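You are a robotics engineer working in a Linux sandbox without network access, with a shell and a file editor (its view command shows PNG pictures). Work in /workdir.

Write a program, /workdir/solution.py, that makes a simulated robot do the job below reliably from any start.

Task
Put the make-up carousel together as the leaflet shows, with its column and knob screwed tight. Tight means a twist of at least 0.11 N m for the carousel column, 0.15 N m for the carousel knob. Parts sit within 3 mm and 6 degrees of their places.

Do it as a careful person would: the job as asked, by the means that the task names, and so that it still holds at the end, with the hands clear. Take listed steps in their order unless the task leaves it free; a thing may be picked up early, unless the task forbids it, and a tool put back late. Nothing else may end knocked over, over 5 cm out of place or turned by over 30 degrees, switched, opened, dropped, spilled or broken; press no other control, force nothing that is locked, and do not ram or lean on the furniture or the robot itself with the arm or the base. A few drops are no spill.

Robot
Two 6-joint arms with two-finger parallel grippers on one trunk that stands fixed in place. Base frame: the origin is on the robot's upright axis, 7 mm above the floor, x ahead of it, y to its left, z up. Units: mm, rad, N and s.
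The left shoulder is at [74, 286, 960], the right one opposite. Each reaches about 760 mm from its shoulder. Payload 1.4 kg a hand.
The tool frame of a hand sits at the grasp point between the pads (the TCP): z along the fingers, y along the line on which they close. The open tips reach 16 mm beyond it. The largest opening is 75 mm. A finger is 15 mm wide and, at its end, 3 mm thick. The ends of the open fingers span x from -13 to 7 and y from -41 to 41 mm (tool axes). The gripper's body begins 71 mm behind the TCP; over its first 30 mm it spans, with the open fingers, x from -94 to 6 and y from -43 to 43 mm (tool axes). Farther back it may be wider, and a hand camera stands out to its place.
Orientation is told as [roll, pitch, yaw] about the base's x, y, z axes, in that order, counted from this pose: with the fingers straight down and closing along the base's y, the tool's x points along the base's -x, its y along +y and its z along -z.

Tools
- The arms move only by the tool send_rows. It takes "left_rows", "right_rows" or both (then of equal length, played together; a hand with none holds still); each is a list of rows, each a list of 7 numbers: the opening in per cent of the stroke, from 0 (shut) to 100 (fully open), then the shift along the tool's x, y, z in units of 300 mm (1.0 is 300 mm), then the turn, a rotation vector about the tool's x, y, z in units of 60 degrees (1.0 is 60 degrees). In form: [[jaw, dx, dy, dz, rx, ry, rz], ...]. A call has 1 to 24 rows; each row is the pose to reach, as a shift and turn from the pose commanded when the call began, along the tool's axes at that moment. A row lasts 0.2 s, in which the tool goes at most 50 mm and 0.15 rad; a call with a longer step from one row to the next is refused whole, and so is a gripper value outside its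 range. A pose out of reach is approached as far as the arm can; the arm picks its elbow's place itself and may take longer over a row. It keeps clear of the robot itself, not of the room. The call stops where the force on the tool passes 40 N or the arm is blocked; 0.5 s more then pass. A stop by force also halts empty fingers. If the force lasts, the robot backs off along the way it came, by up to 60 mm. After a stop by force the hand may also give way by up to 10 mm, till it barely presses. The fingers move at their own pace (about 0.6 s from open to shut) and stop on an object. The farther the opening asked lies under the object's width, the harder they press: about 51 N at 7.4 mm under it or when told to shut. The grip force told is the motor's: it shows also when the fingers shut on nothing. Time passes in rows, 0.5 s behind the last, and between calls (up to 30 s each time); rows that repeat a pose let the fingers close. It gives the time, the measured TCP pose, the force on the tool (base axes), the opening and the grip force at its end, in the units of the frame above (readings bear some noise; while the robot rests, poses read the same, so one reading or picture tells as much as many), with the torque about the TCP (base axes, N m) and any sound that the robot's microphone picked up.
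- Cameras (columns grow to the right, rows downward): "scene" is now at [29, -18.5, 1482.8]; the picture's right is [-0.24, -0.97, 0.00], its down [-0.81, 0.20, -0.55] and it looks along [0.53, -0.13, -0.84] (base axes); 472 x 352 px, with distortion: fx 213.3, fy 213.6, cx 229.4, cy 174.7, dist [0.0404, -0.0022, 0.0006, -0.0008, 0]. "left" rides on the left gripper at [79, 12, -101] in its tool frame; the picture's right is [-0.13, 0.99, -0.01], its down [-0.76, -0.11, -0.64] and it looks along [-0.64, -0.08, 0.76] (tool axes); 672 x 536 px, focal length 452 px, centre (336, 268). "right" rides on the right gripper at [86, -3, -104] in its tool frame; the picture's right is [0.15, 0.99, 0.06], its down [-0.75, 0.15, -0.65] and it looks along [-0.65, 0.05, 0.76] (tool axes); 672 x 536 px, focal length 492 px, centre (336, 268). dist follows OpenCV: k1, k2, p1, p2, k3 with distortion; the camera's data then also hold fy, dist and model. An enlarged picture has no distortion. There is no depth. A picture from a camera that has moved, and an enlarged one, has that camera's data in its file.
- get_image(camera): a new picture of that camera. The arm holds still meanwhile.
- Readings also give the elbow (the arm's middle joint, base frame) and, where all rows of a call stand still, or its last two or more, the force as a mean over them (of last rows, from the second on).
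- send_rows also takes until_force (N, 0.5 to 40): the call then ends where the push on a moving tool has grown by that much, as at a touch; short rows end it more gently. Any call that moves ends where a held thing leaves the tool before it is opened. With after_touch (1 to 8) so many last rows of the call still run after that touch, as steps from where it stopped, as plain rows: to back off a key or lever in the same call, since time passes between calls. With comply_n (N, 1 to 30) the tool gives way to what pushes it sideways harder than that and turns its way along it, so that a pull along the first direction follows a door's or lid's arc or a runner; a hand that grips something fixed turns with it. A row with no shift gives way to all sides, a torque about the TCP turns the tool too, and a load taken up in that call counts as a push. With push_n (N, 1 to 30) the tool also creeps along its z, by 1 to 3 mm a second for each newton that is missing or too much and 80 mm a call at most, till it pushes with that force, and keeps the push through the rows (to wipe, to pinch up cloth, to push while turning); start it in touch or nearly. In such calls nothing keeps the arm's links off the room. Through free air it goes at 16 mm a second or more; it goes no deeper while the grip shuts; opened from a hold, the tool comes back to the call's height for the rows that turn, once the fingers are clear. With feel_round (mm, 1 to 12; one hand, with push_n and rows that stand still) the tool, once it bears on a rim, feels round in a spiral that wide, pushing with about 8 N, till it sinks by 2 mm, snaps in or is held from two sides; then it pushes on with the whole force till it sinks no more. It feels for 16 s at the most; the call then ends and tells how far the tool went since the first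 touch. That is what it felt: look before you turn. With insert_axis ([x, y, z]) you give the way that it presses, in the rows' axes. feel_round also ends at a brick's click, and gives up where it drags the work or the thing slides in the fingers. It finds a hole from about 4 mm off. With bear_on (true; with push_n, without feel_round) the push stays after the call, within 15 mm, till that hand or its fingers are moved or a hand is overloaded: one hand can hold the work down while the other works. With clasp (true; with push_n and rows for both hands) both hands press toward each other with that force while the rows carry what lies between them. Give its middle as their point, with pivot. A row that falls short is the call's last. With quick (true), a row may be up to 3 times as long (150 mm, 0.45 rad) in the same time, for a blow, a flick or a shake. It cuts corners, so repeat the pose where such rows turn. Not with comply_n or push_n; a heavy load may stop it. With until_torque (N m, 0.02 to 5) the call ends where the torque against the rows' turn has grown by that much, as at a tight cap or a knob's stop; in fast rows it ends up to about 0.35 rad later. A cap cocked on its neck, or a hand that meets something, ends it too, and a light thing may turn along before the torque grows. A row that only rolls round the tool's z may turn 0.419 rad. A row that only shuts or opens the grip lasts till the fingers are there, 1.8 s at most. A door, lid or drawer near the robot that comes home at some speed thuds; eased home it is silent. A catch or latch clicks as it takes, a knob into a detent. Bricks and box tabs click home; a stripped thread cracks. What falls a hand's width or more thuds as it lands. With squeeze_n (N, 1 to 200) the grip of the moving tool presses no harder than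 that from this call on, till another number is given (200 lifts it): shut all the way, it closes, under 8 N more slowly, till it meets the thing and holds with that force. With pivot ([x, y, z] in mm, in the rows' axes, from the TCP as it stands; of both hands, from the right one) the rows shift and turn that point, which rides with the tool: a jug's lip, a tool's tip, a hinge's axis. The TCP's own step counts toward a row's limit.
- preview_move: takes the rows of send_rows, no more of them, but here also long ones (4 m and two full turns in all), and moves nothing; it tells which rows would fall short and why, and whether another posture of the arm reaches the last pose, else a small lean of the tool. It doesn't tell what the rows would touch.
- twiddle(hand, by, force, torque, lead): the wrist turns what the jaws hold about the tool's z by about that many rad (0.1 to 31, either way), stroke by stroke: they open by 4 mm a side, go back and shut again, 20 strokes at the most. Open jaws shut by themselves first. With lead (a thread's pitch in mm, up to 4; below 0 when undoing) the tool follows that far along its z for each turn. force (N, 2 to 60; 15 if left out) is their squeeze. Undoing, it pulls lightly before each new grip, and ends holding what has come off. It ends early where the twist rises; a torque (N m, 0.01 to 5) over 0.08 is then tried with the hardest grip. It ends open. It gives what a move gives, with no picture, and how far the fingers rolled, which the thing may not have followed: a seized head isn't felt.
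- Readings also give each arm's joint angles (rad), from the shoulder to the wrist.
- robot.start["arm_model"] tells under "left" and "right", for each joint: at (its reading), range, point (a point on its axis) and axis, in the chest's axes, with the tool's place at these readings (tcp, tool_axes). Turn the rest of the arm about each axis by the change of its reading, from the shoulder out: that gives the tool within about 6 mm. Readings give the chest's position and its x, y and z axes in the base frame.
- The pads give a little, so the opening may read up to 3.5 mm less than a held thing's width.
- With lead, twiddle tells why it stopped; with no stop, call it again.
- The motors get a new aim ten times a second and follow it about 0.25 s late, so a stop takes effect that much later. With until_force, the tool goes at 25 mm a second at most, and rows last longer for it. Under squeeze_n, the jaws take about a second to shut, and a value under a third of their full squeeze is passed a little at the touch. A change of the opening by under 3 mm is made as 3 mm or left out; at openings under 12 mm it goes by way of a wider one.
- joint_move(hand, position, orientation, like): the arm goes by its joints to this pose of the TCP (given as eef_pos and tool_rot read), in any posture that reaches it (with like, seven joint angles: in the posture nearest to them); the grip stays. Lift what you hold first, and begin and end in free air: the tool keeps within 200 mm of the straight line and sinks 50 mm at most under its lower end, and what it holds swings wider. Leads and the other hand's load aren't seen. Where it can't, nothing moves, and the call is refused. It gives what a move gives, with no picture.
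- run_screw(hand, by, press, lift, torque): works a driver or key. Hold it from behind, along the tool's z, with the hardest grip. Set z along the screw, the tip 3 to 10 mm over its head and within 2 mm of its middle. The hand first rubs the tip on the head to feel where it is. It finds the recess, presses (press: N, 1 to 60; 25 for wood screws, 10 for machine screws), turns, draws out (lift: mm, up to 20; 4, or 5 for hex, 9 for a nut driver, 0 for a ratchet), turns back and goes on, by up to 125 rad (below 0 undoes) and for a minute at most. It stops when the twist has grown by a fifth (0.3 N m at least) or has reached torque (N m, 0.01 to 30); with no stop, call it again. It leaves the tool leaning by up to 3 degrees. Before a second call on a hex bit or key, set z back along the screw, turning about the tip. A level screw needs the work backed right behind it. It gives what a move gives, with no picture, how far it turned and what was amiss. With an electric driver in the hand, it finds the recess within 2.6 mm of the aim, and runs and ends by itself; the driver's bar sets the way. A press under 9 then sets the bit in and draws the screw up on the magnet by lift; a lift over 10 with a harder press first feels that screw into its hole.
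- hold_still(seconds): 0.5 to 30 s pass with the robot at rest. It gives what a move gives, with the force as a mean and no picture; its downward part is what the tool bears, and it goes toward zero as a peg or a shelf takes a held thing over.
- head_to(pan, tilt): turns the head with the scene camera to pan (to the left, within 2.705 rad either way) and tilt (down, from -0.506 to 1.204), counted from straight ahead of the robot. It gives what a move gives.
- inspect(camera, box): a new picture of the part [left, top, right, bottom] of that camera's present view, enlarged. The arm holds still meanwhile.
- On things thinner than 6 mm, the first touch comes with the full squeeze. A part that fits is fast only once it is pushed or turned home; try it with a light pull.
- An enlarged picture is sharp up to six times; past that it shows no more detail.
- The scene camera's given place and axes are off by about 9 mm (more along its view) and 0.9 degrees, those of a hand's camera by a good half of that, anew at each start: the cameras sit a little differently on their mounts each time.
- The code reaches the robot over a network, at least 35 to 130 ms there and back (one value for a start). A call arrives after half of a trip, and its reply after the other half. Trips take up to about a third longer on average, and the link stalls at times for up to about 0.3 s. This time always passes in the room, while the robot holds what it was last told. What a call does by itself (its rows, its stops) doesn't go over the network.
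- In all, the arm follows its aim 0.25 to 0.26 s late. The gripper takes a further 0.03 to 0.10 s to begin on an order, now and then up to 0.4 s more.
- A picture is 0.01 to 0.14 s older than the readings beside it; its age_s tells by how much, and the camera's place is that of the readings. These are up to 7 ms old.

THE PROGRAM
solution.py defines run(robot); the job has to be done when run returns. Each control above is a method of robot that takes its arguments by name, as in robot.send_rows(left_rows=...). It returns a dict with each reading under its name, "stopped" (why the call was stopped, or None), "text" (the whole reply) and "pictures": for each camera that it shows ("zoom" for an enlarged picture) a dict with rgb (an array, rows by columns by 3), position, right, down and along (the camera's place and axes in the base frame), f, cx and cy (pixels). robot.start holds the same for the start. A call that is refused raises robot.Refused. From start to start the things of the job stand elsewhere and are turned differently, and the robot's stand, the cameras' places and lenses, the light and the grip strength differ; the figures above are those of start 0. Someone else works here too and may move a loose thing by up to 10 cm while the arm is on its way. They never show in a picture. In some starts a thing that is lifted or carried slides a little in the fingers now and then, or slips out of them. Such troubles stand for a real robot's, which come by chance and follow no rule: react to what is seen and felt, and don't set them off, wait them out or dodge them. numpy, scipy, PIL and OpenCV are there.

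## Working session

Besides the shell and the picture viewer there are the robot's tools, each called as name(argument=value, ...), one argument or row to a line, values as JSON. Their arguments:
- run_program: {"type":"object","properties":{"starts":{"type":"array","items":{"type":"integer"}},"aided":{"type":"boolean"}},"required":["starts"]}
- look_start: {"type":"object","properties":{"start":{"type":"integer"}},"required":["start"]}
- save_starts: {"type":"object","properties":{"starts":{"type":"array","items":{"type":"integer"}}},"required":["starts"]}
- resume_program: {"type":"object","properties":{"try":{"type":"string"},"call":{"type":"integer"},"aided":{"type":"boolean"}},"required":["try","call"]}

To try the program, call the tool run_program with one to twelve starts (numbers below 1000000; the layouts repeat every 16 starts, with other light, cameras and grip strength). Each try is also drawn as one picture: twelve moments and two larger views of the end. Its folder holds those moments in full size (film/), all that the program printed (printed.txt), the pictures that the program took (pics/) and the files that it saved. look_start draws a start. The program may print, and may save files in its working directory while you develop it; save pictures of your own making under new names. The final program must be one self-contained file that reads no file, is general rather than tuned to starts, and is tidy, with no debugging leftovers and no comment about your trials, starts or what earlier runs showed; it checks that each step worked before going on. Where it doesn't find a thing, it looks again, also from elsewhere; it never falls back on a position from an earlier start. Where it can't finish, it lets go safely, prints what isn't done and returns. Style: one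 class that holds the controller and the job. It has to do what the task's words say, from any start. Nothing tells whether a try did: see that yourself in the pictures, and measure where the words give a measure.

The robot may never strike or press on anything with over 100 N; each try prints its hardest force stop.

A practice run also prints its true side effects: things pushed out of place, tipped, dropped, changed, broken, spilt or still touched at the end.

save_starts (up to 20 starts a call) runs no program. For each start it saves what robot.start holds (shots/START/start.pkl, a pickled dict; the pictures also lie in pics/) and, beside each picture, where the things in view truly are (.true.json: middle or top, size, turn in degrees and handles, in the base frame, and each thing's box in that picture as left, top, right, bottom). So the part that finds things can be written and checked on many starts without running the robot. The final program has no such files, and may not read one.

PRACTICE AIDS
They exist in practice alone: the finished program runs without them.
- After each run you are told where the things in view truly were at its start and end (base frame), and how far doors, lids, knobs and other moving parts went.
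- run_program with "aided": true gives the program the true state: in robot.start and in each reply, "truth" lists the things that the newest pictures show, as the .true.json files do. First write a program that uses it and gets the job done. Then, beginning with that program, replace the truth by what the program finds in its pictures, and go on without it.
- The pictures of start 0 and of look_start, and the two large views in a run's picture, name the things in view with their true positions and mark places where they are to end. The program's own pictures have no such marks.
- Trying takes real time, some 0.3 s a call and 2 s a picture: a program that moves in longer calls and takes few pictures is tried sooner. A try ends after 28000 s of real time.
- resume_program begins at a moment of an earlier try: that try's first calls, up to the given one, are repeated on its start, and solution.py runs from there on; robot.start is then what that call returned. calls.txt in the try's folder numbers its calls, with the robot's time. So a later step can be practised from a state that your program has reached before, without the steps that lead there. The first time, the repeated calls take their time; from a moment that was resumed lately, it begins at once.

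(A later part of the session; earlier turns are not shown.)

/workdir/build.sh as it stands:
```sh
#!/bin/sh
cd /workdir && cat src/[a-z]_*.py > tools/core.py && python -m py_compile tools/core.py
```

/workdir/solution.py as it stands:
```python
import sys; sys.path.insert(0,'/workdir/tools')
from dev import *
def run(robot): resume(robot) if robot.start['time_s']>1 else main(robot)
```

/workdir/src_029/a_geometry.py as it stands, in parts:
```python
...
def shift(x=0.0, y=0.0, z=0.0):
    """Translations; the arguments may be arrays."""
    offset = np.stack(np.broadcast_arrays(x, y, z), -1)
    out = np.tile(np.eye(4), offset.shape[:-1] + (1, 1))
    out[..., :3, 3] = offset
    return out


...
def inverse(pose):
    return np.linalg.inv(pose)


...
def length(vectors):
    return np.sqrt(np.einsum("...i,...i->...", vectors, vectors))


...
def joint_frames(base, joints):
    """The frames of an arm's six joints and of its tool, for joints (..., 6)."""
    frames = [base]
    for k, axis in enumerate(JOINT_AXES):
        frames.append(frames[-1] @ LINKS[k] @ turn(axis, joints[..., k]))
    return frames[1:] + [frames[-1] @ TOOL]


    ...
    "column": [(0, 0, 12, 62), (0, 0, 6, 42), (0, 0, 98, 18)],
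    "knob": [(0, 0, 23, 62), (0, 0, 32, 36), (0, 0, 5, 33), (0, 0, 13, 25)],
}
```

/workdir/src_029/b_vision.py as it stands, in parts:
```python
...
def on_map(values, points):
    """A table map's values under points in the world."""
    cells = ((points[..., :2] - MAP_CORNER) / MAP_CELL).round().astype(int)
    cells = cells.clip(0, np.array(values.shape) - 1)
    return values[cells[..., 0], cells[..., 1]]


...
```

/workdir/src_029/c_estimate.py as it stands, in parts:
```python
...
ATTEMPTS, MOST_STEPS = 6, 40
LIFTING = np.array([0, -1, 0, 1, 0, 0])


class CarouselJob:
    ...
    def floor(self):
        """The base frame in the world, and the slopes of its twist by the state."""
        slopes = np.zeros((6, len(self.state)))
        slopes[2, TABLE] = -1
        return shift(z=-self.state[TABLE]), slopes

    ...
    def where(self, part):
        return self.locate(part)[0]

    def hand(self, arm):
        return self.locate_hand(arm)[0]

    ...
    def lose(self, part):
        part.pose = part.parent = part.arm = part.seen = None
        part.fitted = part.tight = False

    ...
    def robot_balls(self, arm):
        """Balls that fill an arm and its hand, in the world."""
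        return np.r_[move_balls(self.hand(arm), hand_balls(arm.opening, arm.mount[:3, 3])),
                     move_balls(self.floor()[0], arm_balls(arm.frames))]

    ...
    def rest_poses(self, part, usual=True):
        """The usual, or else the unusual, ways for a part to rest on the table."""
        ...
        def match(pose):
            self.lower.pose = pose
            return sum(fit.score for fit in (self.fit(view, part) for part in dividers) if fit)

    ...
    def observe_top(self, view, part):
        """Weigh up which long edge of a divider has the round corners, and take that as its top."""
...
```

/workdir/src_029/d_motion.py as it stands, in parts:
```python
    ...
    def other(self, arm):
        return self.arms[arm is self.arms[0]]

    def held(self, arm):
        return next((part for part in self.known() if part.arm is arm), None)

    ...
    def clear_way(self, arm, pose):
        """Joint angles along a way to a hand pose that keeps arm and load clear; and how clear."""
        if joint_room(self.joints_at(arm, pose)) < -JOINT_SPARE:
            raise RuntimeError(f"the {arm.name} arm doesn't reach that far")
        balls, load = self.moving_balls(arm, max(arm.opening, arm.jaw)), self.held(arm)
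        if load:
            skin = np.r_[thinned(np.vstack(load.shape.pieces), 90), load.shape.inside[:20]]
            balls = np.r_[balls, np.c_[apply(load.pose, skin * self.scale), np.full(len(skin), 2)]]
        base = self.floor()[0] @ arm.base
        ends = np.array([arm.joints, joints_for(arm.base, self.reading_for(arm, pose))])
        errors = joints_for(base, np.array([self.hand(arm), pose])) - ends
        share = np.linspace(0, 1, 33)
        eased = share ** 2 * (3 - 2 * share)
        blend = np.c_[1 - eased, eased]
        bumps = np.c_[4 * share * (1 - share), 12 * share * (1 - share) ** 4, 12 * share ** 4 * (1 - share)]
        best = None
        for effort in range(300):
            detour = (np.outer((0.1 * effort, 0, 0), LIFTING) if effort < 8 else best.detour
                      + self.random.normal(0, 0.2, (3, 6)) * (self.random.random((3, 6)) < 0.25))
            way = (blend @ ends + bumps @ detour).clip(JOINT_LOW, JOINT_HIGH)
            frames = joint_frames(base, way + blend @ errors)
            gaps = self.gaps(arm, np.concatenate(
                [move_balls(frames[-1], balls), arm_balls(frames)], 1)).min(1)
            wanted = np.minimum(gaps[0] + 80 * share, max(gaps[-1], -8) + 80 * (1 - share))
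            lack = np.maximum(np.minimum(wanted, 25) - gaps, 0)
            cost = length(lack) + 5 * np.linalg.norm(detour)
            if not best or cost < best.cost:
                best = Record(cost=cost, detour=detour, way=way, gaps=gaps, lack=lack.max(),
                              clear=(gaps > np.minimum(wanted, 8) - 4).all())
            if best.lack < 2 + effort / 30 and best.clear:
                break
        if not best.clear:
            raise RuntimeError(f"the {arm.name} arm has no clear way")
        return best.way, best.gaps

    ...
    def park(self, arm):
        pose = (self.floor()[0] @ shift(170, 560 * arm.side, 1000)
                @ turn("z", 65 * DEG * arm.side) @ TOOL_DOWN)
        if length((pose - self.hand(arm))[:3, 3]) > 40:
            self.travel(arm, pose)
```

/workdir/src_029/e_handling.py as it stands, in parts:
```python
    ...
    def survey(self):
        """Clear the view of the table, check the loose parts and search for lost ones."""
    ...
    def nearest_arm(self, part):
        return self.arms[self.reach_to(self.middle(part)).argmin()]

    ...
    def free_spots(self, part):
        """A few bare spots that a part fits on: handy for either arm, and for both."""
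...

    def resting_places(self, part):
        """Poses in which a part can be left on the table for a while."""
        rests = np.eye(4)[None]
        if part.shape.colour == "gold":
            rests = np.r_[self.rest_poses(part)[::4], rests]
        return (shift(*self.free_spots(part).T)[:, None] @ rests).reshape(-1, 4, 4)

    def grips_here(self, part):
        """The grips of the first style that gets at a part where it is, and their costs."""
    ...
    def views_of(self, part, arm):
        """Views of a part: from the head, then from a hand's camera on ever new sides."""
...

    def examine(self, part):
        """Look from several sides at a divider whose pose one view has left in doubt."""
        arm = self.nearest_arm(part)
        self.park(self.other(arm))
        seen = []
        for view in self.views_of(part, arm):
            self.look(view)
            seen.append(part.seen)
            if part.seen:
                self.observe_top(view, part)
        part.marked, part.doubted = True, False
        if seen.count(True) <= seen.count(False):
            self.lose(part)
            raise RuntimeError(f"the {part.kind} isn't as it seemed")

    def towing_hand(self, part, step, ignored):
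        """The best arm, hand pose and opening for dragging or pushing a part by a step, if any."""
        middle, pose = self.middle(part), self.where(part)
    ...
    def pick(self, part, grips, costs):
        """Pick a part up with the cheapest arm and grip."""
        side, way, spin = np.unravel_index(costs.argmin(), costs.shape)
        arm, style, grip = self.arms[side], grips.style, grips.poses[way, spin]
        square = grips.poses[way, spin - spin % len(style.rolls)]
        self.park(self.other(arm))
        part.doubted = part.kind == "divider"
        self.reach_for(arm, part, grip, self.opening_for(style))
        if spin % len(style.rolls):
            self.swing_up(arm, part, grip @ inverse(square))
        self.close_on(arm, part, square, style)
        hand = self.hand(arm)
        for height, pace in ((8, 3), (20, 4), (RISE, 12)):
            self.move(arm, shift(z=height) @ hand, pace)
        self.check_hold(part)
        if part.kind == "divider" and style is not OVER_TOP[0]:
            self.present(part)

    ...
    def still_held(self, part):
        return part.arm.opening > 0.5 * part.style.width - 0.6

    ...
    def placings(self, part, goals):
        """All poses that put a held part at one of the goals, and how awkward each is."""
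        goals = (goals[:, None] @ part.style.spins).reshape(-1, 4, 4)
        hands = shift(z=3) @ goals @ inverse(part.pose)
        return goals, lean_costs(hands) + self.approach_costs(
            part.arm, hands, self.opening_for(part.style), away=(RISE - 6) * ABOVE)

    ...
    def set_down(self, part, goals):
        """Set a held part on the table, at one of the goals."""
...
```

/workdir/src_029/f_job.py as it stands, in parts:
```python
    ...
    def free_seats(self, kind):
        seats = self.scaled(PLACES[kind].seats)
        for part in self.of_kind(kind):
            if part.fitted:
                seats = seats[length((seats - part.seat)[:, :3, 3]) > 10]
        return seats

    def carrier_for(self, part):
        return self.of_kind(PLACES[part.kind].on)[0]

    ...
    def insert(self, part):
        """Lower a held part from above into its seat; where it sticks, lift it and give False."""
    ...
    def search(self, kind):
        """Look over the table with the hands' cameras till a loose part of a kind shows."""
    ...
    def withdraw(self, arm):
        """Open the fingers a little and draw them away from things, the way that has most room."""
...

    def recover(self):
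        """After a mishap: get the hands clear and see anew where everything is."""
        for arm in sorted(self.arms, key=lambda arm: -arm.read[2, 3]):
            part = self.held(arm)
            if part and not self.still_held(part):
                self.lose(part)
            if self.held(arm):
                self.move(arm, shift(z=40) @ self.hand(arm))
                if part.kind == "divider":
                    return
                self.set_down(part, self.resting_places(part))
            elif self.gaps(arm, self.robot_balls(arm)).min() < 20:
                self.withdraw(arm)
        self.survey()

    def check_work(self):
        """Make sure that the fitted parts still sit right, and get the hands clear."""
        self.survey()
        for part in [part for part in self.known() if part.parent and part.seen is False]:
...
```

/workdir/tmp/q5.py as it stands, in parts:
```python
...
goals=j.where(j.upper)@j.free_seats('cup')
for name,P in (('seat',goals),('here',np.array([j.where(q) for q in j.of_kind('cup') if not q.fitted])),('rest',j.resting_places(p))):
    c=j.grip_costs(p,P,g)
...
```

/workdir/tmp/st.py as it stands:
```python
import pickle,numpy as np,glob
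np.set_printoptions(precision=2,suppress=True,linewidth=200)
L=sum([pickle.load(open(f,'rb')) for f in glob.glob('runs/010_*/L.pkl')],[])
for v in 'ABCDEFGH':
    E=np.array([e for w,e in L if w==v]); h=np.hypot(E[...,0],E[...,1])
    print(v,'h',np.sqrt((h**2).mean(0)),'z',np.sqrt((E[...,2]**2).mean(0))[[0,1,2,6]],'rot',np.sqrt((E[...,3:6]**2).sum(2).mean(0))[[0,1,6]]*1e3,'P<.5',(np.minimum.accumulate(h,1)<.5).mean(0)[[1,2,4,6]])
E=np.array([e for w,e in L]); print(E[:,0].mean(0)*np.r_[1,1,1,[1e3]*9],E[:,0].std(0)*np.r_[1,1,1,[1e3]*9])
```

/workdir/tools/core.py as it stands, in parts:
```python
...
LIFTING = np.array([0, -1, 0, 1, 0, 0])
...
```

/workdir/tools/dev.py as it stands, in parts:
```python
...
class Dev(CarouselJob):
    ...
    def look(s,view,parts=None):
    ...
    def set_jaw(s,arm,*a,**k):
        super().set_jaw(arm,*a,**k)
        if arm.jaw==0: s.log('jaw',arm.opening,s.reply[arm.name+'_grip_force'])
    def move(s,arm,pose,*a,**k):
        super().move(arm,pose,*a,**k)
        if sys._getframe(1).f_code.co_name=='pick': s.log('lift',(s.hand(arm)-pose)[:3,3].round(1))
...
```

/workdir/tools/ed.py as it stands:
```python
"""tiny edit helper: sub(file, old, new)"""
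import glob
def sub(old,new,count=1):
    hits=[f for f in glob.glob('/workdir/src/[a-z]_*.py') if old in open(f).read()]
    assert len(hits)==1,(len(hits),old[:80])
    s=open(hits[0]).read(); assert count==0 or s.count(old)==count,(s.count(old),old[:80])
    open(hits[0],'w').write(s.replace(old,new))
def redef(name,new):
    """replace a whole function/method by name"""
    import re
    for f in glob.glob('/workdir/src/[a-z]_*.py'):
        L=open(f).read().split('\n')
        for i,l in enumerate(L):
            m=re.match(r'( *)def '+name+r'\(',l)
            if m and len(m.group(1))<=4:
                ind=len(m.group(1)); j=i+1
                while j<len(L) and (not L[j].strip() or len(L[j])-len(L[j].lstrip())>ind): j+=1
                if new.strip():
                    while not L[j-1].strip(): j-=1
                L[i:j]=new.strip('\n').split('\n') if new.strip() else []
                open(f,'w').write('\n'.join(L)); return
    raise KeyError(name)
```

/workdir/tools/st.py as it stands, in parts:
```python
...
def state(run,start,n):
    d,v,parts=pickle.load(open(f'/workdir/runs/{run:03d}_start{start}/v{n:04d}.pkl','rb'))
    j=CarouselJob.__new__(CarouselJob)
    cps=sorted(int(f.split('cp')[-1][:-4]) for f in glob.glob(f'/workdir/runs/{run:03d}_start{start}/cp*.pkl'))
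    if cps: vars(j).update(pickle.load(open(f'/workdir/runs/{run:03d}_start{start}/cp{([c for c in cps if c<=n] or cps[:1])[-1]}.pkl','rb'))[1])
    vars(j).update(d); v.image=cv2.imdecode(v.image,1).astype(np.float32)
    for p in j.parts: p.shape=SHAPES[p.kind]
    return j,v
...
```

```bash
cd /workdir && cat > tmp/h1.py <<'EOF'
import sys,re; sys.path.insert(0,'/workdir/tools')
from st import *
import time
out={}
for run,start in [(28,s) for s in (7,14,18,11,19,20)]:
    L=open(f'/workdir/runs/{run:03d}_start{start}/log.txt').read().split('\n')
    for l in L:
        m=re.match(r' *(\d+) +\d+ +bring_over (.*) #\d+ ([\d.]+)',l)
        if not m or m[3]=='65': continue
        try: j,v=state(run,start,int(m[1]))
        except FileNotFoundError: continue
        part=[p for p in j.parts if p.arm][0]
        if not hasattr(part.style,'rolls'): part.style=STYLES[part.kind][0]
        goals,costs=j.placings(part,j.where(j.carrier_for(part))@j.free_seats(part.kind))
        t=time.time()
        way,gaps=j.clear_way(part.arm,shift(z=float(m[3]))@goals[costs.argmin()]@inverse(part.pose))
        P=j.floor()[0]@joint_frames(part.arm.base,way)[-1]@part.pose
        P=P[:,:3,3]-P[0,:3,3]+j.where(part)[:3,3]
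        out.setdefault(part.kind,[]).append((P[:,2].max(),P[:,2].mean(),on_map(j.table_room,P).min(),time.time()-t))
for k,v in out.items():
    v=np.array(v); print(k,len(v),'max z',np.percentile(v[:,0],(10,50,90,100)).round(),'mean z',v[:,1].mean().round(),'rim',np.percentile(v[:,2],(0,10,50)).round(),'t',v[:,3].mean().round(2))
EOF
python tmp/h1.py 2>&1 | tail
```

```text
ring 6 max z [ 75.  78. 118. 122.] mean z 80.0 rim [60. 64. 79.] t 0.02
lower tier 6 max z [ 95. 113. 116. 117.] mean z 94.0 rim [70. 71. 74.] t 0.02
divider 35 max z [115. 123. 161. 163.] mean z 115.0 rim [25. 29. 64.] t 0.03
column 6 max z [127. 137. 150. 157.] mean z 120.0 rim [ 0.  4. 16.] t 0.04
upper tier 6 max z [198. 211. 227. 231.] mean z 165.0 rim [76. 76. 82.] t 0.02
knob 6 max z [219. 240. 267. 270.] mean z 198.0 rim [ 6. 10. 48.] t 0.09
cup 18 max z [204. 234. 303. 364.] mean z 194.0 rim [ 0. 13. 34.] t 0.05
```

```bash
cd /workdir && cat > tmp/e16.py <<'EOF'
import sys; sys.path.insert(0,'/workdir/tools')
from ed import *
sub('''LIFTING = np.array([0, -1, 0, 1, 0, 0])
''','''# The detours that are tried first, as changes of the joints midway, early and late on a way.
LIFT, STRETCH = np.array([(0, -1, 0, 1, 0, 0), (0, 0.5, -1, 0.5, 0, 0)])
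EMPTY_DETOURS = [np.outer((up, 0, 0), LIFT) for up in np.arange(0, 0.8, 0.1)]
LOADED_DETOURS = sorted((np.outer((0.5, 0.6, 0.6), up * LIFT) + np.outer((out, 0, 0), STRETCH)
                         for up in np.arange(0, 0.5, 0.04) for out in (0, 0.15, 0.3)), key=np.linalg.norm)
''')
sub('''        """Joint angles along a way to a hand pose that keeps arm and load clear; and how clear."""
''','''        """Joint angles along a way to a hand pose that keeps arm and load clear; and how clear.

        A load is carried low and away from the table's rim.
        """
''')
sub('''        best = None
        for effort in range(300):
            detour = (np.outer((0.1 * effort, 0, 0), LIFTING) if effort < 8 else best.detour
''','''        best, detours = None, LOADED_DETOURS if load else EMPTY_DETOURS
        for effort in range(300):
            detour = (detours[effort] if effort < len(detours) else best.detour
''')
sub('''            cost = length(lack) + 5 * np.linalg.norm(detour)
''','''            if load:
                inland = on_map(self.table_room, frames[-1][:, :3, 3])
                lack += 0.2 * np.maximum(min(inland[0], inland[-1], 80) - inland, 0)
            cost = length(lack) + 5 * np.linalg.norm(detour)
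''')
redef('resting_places','''
    def resting_places(self, part):
        """Poses in which a part can be left on the table for a while."""
        rests = np.eye(4)[None]
        if part.shape.colour == "gold" or (part.kind == "cup" and self.where(part)[2, 2] < 0.7):
            rests = np.r_[self.rest_poses(part, usual=part.kind != "cup")[::4], rests]
        return (shift(*self.free_spots(part).T)[:, None] @ rests).reshape(-1, 4, 4)
''')
sub('''    "knob": [(0, 0, 23, 62), (0, 0, 32, 36), (0, 0, 5, 33), (0, 0, 13, 25)],
''','''    "knob": [(0, 0, 23, 62), (0, 0, 32, 36), (0, 0, 5, 33), (0, 0, 13, 25)],
    "cup": [(0, 0, 30, 74), (0, 0, 50, 60), (0, 0, 10, 60)],
''')
redef('recover','''
    def recover(self):
        """After a mishap: get the hands clear and see anew where everything is."""
        for arm in sorted(self.arms, key=lambda arm: -arm.read[2, 3]):
            part, gap = self.held(arm), self.gaps(arm, self.robot_balls(arm)).min()
            if part:
                self.set_jaw(arm, 0, part.style.squeeze)
                if not self.still_held(part):
                    self.lose(part)
            if self.held(arm):
                self.move(arm, shift(z=40 * (gap < 60)) @ self.hand(arm))
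                if part.kind == "divider":
                    return
                self.set_down(part, self.resting_places(part))
            elif gap < 20:
                self.withdraw(arm)
        self.survey()
''')
redef('examine','''
    def examine(self, part):
        """Look from several sides at a part whose pose is in doubt."""
        arm = self.nearest_arm(part)
        self.park(self.other(arm))
        seen = []
        for view in self.views_of(part, arm):
            self.look(view)
            seen.append(part.seen)
            if part.seen and part.kind == "divider":
                self.observe_top(view, part)
        part.marked, part.doubted = True, False
        if seen.count(True) <= seen.count(False):
            self.lose(part)
            self.search(part.kind)
            raise RuntimeError(f"the {part.kind} isn't as it seemed")
''')
sub('''        part.doubted = part.kind == "divider"
        self.reach_for''','''        part.doubted = part.kind == "divider" or self.mishaps > 1
        self.reach_for''')
EOF
python tmp/e16.py && ./build.sh && python tmp/h1.py | tail -8
```

```text
ring 6 max z [75. 78. 93. 97.] mean z 76.0 rim [60. 64. 79.] t 0.02
lower tier 6 max z [ 82. 100. 112. 116.] mean z 89.0 rim [67. 70. 74.] t 0.03
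divider 35 max z [ 95. 113. 120. 130.] mean z 99.0 rim [25. 34. 66.] t 0.04
column 6 max z [131. 141. 156. 166.] mean z 119.0 rim [ 0.  4. 11.] t 0.11
upper tier 6 max z [198. 217. 237. 238.] mean z 164.0 rim [71. 74. 77.] t 0.04
knob 6 max z [235. 257. 277. 277.] mean z 196.0 rim [42. 43. 60.] t 0.21
cup 18 max z [208. 233. 265. 326.] mean z 181.0 rim [16. 22. 47.] t 0.15
```

```bash
cd /workdir && sed -i 's/^        out.setdefault/        if part.kind in sys.argv and start in (7,14,18): print(P[::4].round().astype(int).tolist(),on_map(j.table_room,P)[::4].round())\n        out.setdefault/' tmp/h1.py && python tmp/h1.py column cup | head -12 | cut -c1-260
```

```text
[[422, 251, 78], [419, 246, 119], [444, 216, 121], [476, 162, 113], [496, 91, 113], [495, 20, 123], [479, -40, 138], [460, -78, 139], [452, -92, 102]] [ 12.  15.  45.  97. 123. 126. 114.  93.  89.]
[[406, 98, 64], [398, 78, 128], [400, 54, 161], [405, 25, 183], [407, -10, 205], [402, -47, 226], [394, -79, 239], [393, -96, 233], [414, -89, 190]] [27. 21. 24. 30. 36. 30. 24. 24. 45.]
[[565, 185, 64], [552, 177, 107], [544, 153, 132], [536, 118, 152], [524, 77, 175], [507, 36, 201], [489, 0, 224], [480, -29, 230], [493, -53, 201]] [ 72.  79. 104. 141. 147. 132. 115. 108. 120.]
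[[470, 42, 64], [473, 24, 239], [480, -16, 305], [493, -62, 323], [504, -120, 326], [503, -186, 323], [492, -240, 305], [485, -241, 260], [477, -134, 179]] [ 96.  99. 108. 121. 135. 139. 129. 123. 111.]
[[339, -61, 76], [336, -56, 118], [356, -27, 118], [385, 14, 110], [410, 52, 113], [422, 78, 128], [423, 91, 143], [419, 95, 140], [415, 95, 100]] [ 0.  0.  0. 31. 66. 84. 87. 85. 79.]
[[294, 347, 66], [290, 333, 106], [308, 308, 126], [334, 271, 142], [357, 220, 161], [367, 164, 185], [367, 112, 206], [369, 72, 212], [391, 47, 178]] [25. 19. 29. 44. 55. 49. 37. 31. 44.]
[[357, 207, 66], [351, 204, 124], [356, 195, 154], [366, 183, 174], [372, 169, 194], [372, 155, 216], [368, 143, 232], [374, 133, 227], [401, 124, 177]] [52. 46. 49. 55. 57. 53. 47. 51. 75.]
[[333, 447, 65], [324, 424, 113], [343, 385, 139], [370, 334, 161], [393, 275, 184], [407, 215, 209], [416, 158, 229], [430, 108, 229], [465, 71, 178]] [ 61.  72.  81.  95. 104. 104.  98.  98. 123.]
[[493, 170, 79], [484, 158, 130], [477, 134, 129], [470, 95, 112], [461, 40, 104], [450, -21, 114], [440, -74, 134], [435, -106, 140], [439, -112, 100]] [82. 75. 73. 74. 75. 74. 75. 75. 79.]
[[473, 235, 66], [458, 229, 104], [450, 211, 118], [445, 179, 129], [439, 129, 147], [427, 65, 169], [410, 1, 191], [399, -53, 200], [404, -90, 173]] [49. 35. 30. 30. 33. 34. 30. 28. 41.]
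[[584, 28, 67], [564, 11, 140], [545, -10, 169], [525, -33, 183], [501, -56, 198], [473, -75, 216], [448, -87, 230], [440, -88, 224], [464, -78, 171]] [199. 182. 167. 150. 131. 107.  82.  77.  99.]
[[583, 209, 66], [566, 196, 138], [555, 162, 165], [546, 112, 178], [529, 53, 194], [502, -8, 216], [471, -61, 237], [452, -105, 234], [462, -141, 175]] [ 77.  92. 127. 144. 138. 122. 102.  92. 107.]
```

```bash
cd /workdir && echo '{}' > tmp/stage.json && cp -r src src_030 && cp tools/core.py solution.py && python -c "import solution"
```

```text
(no output)
```

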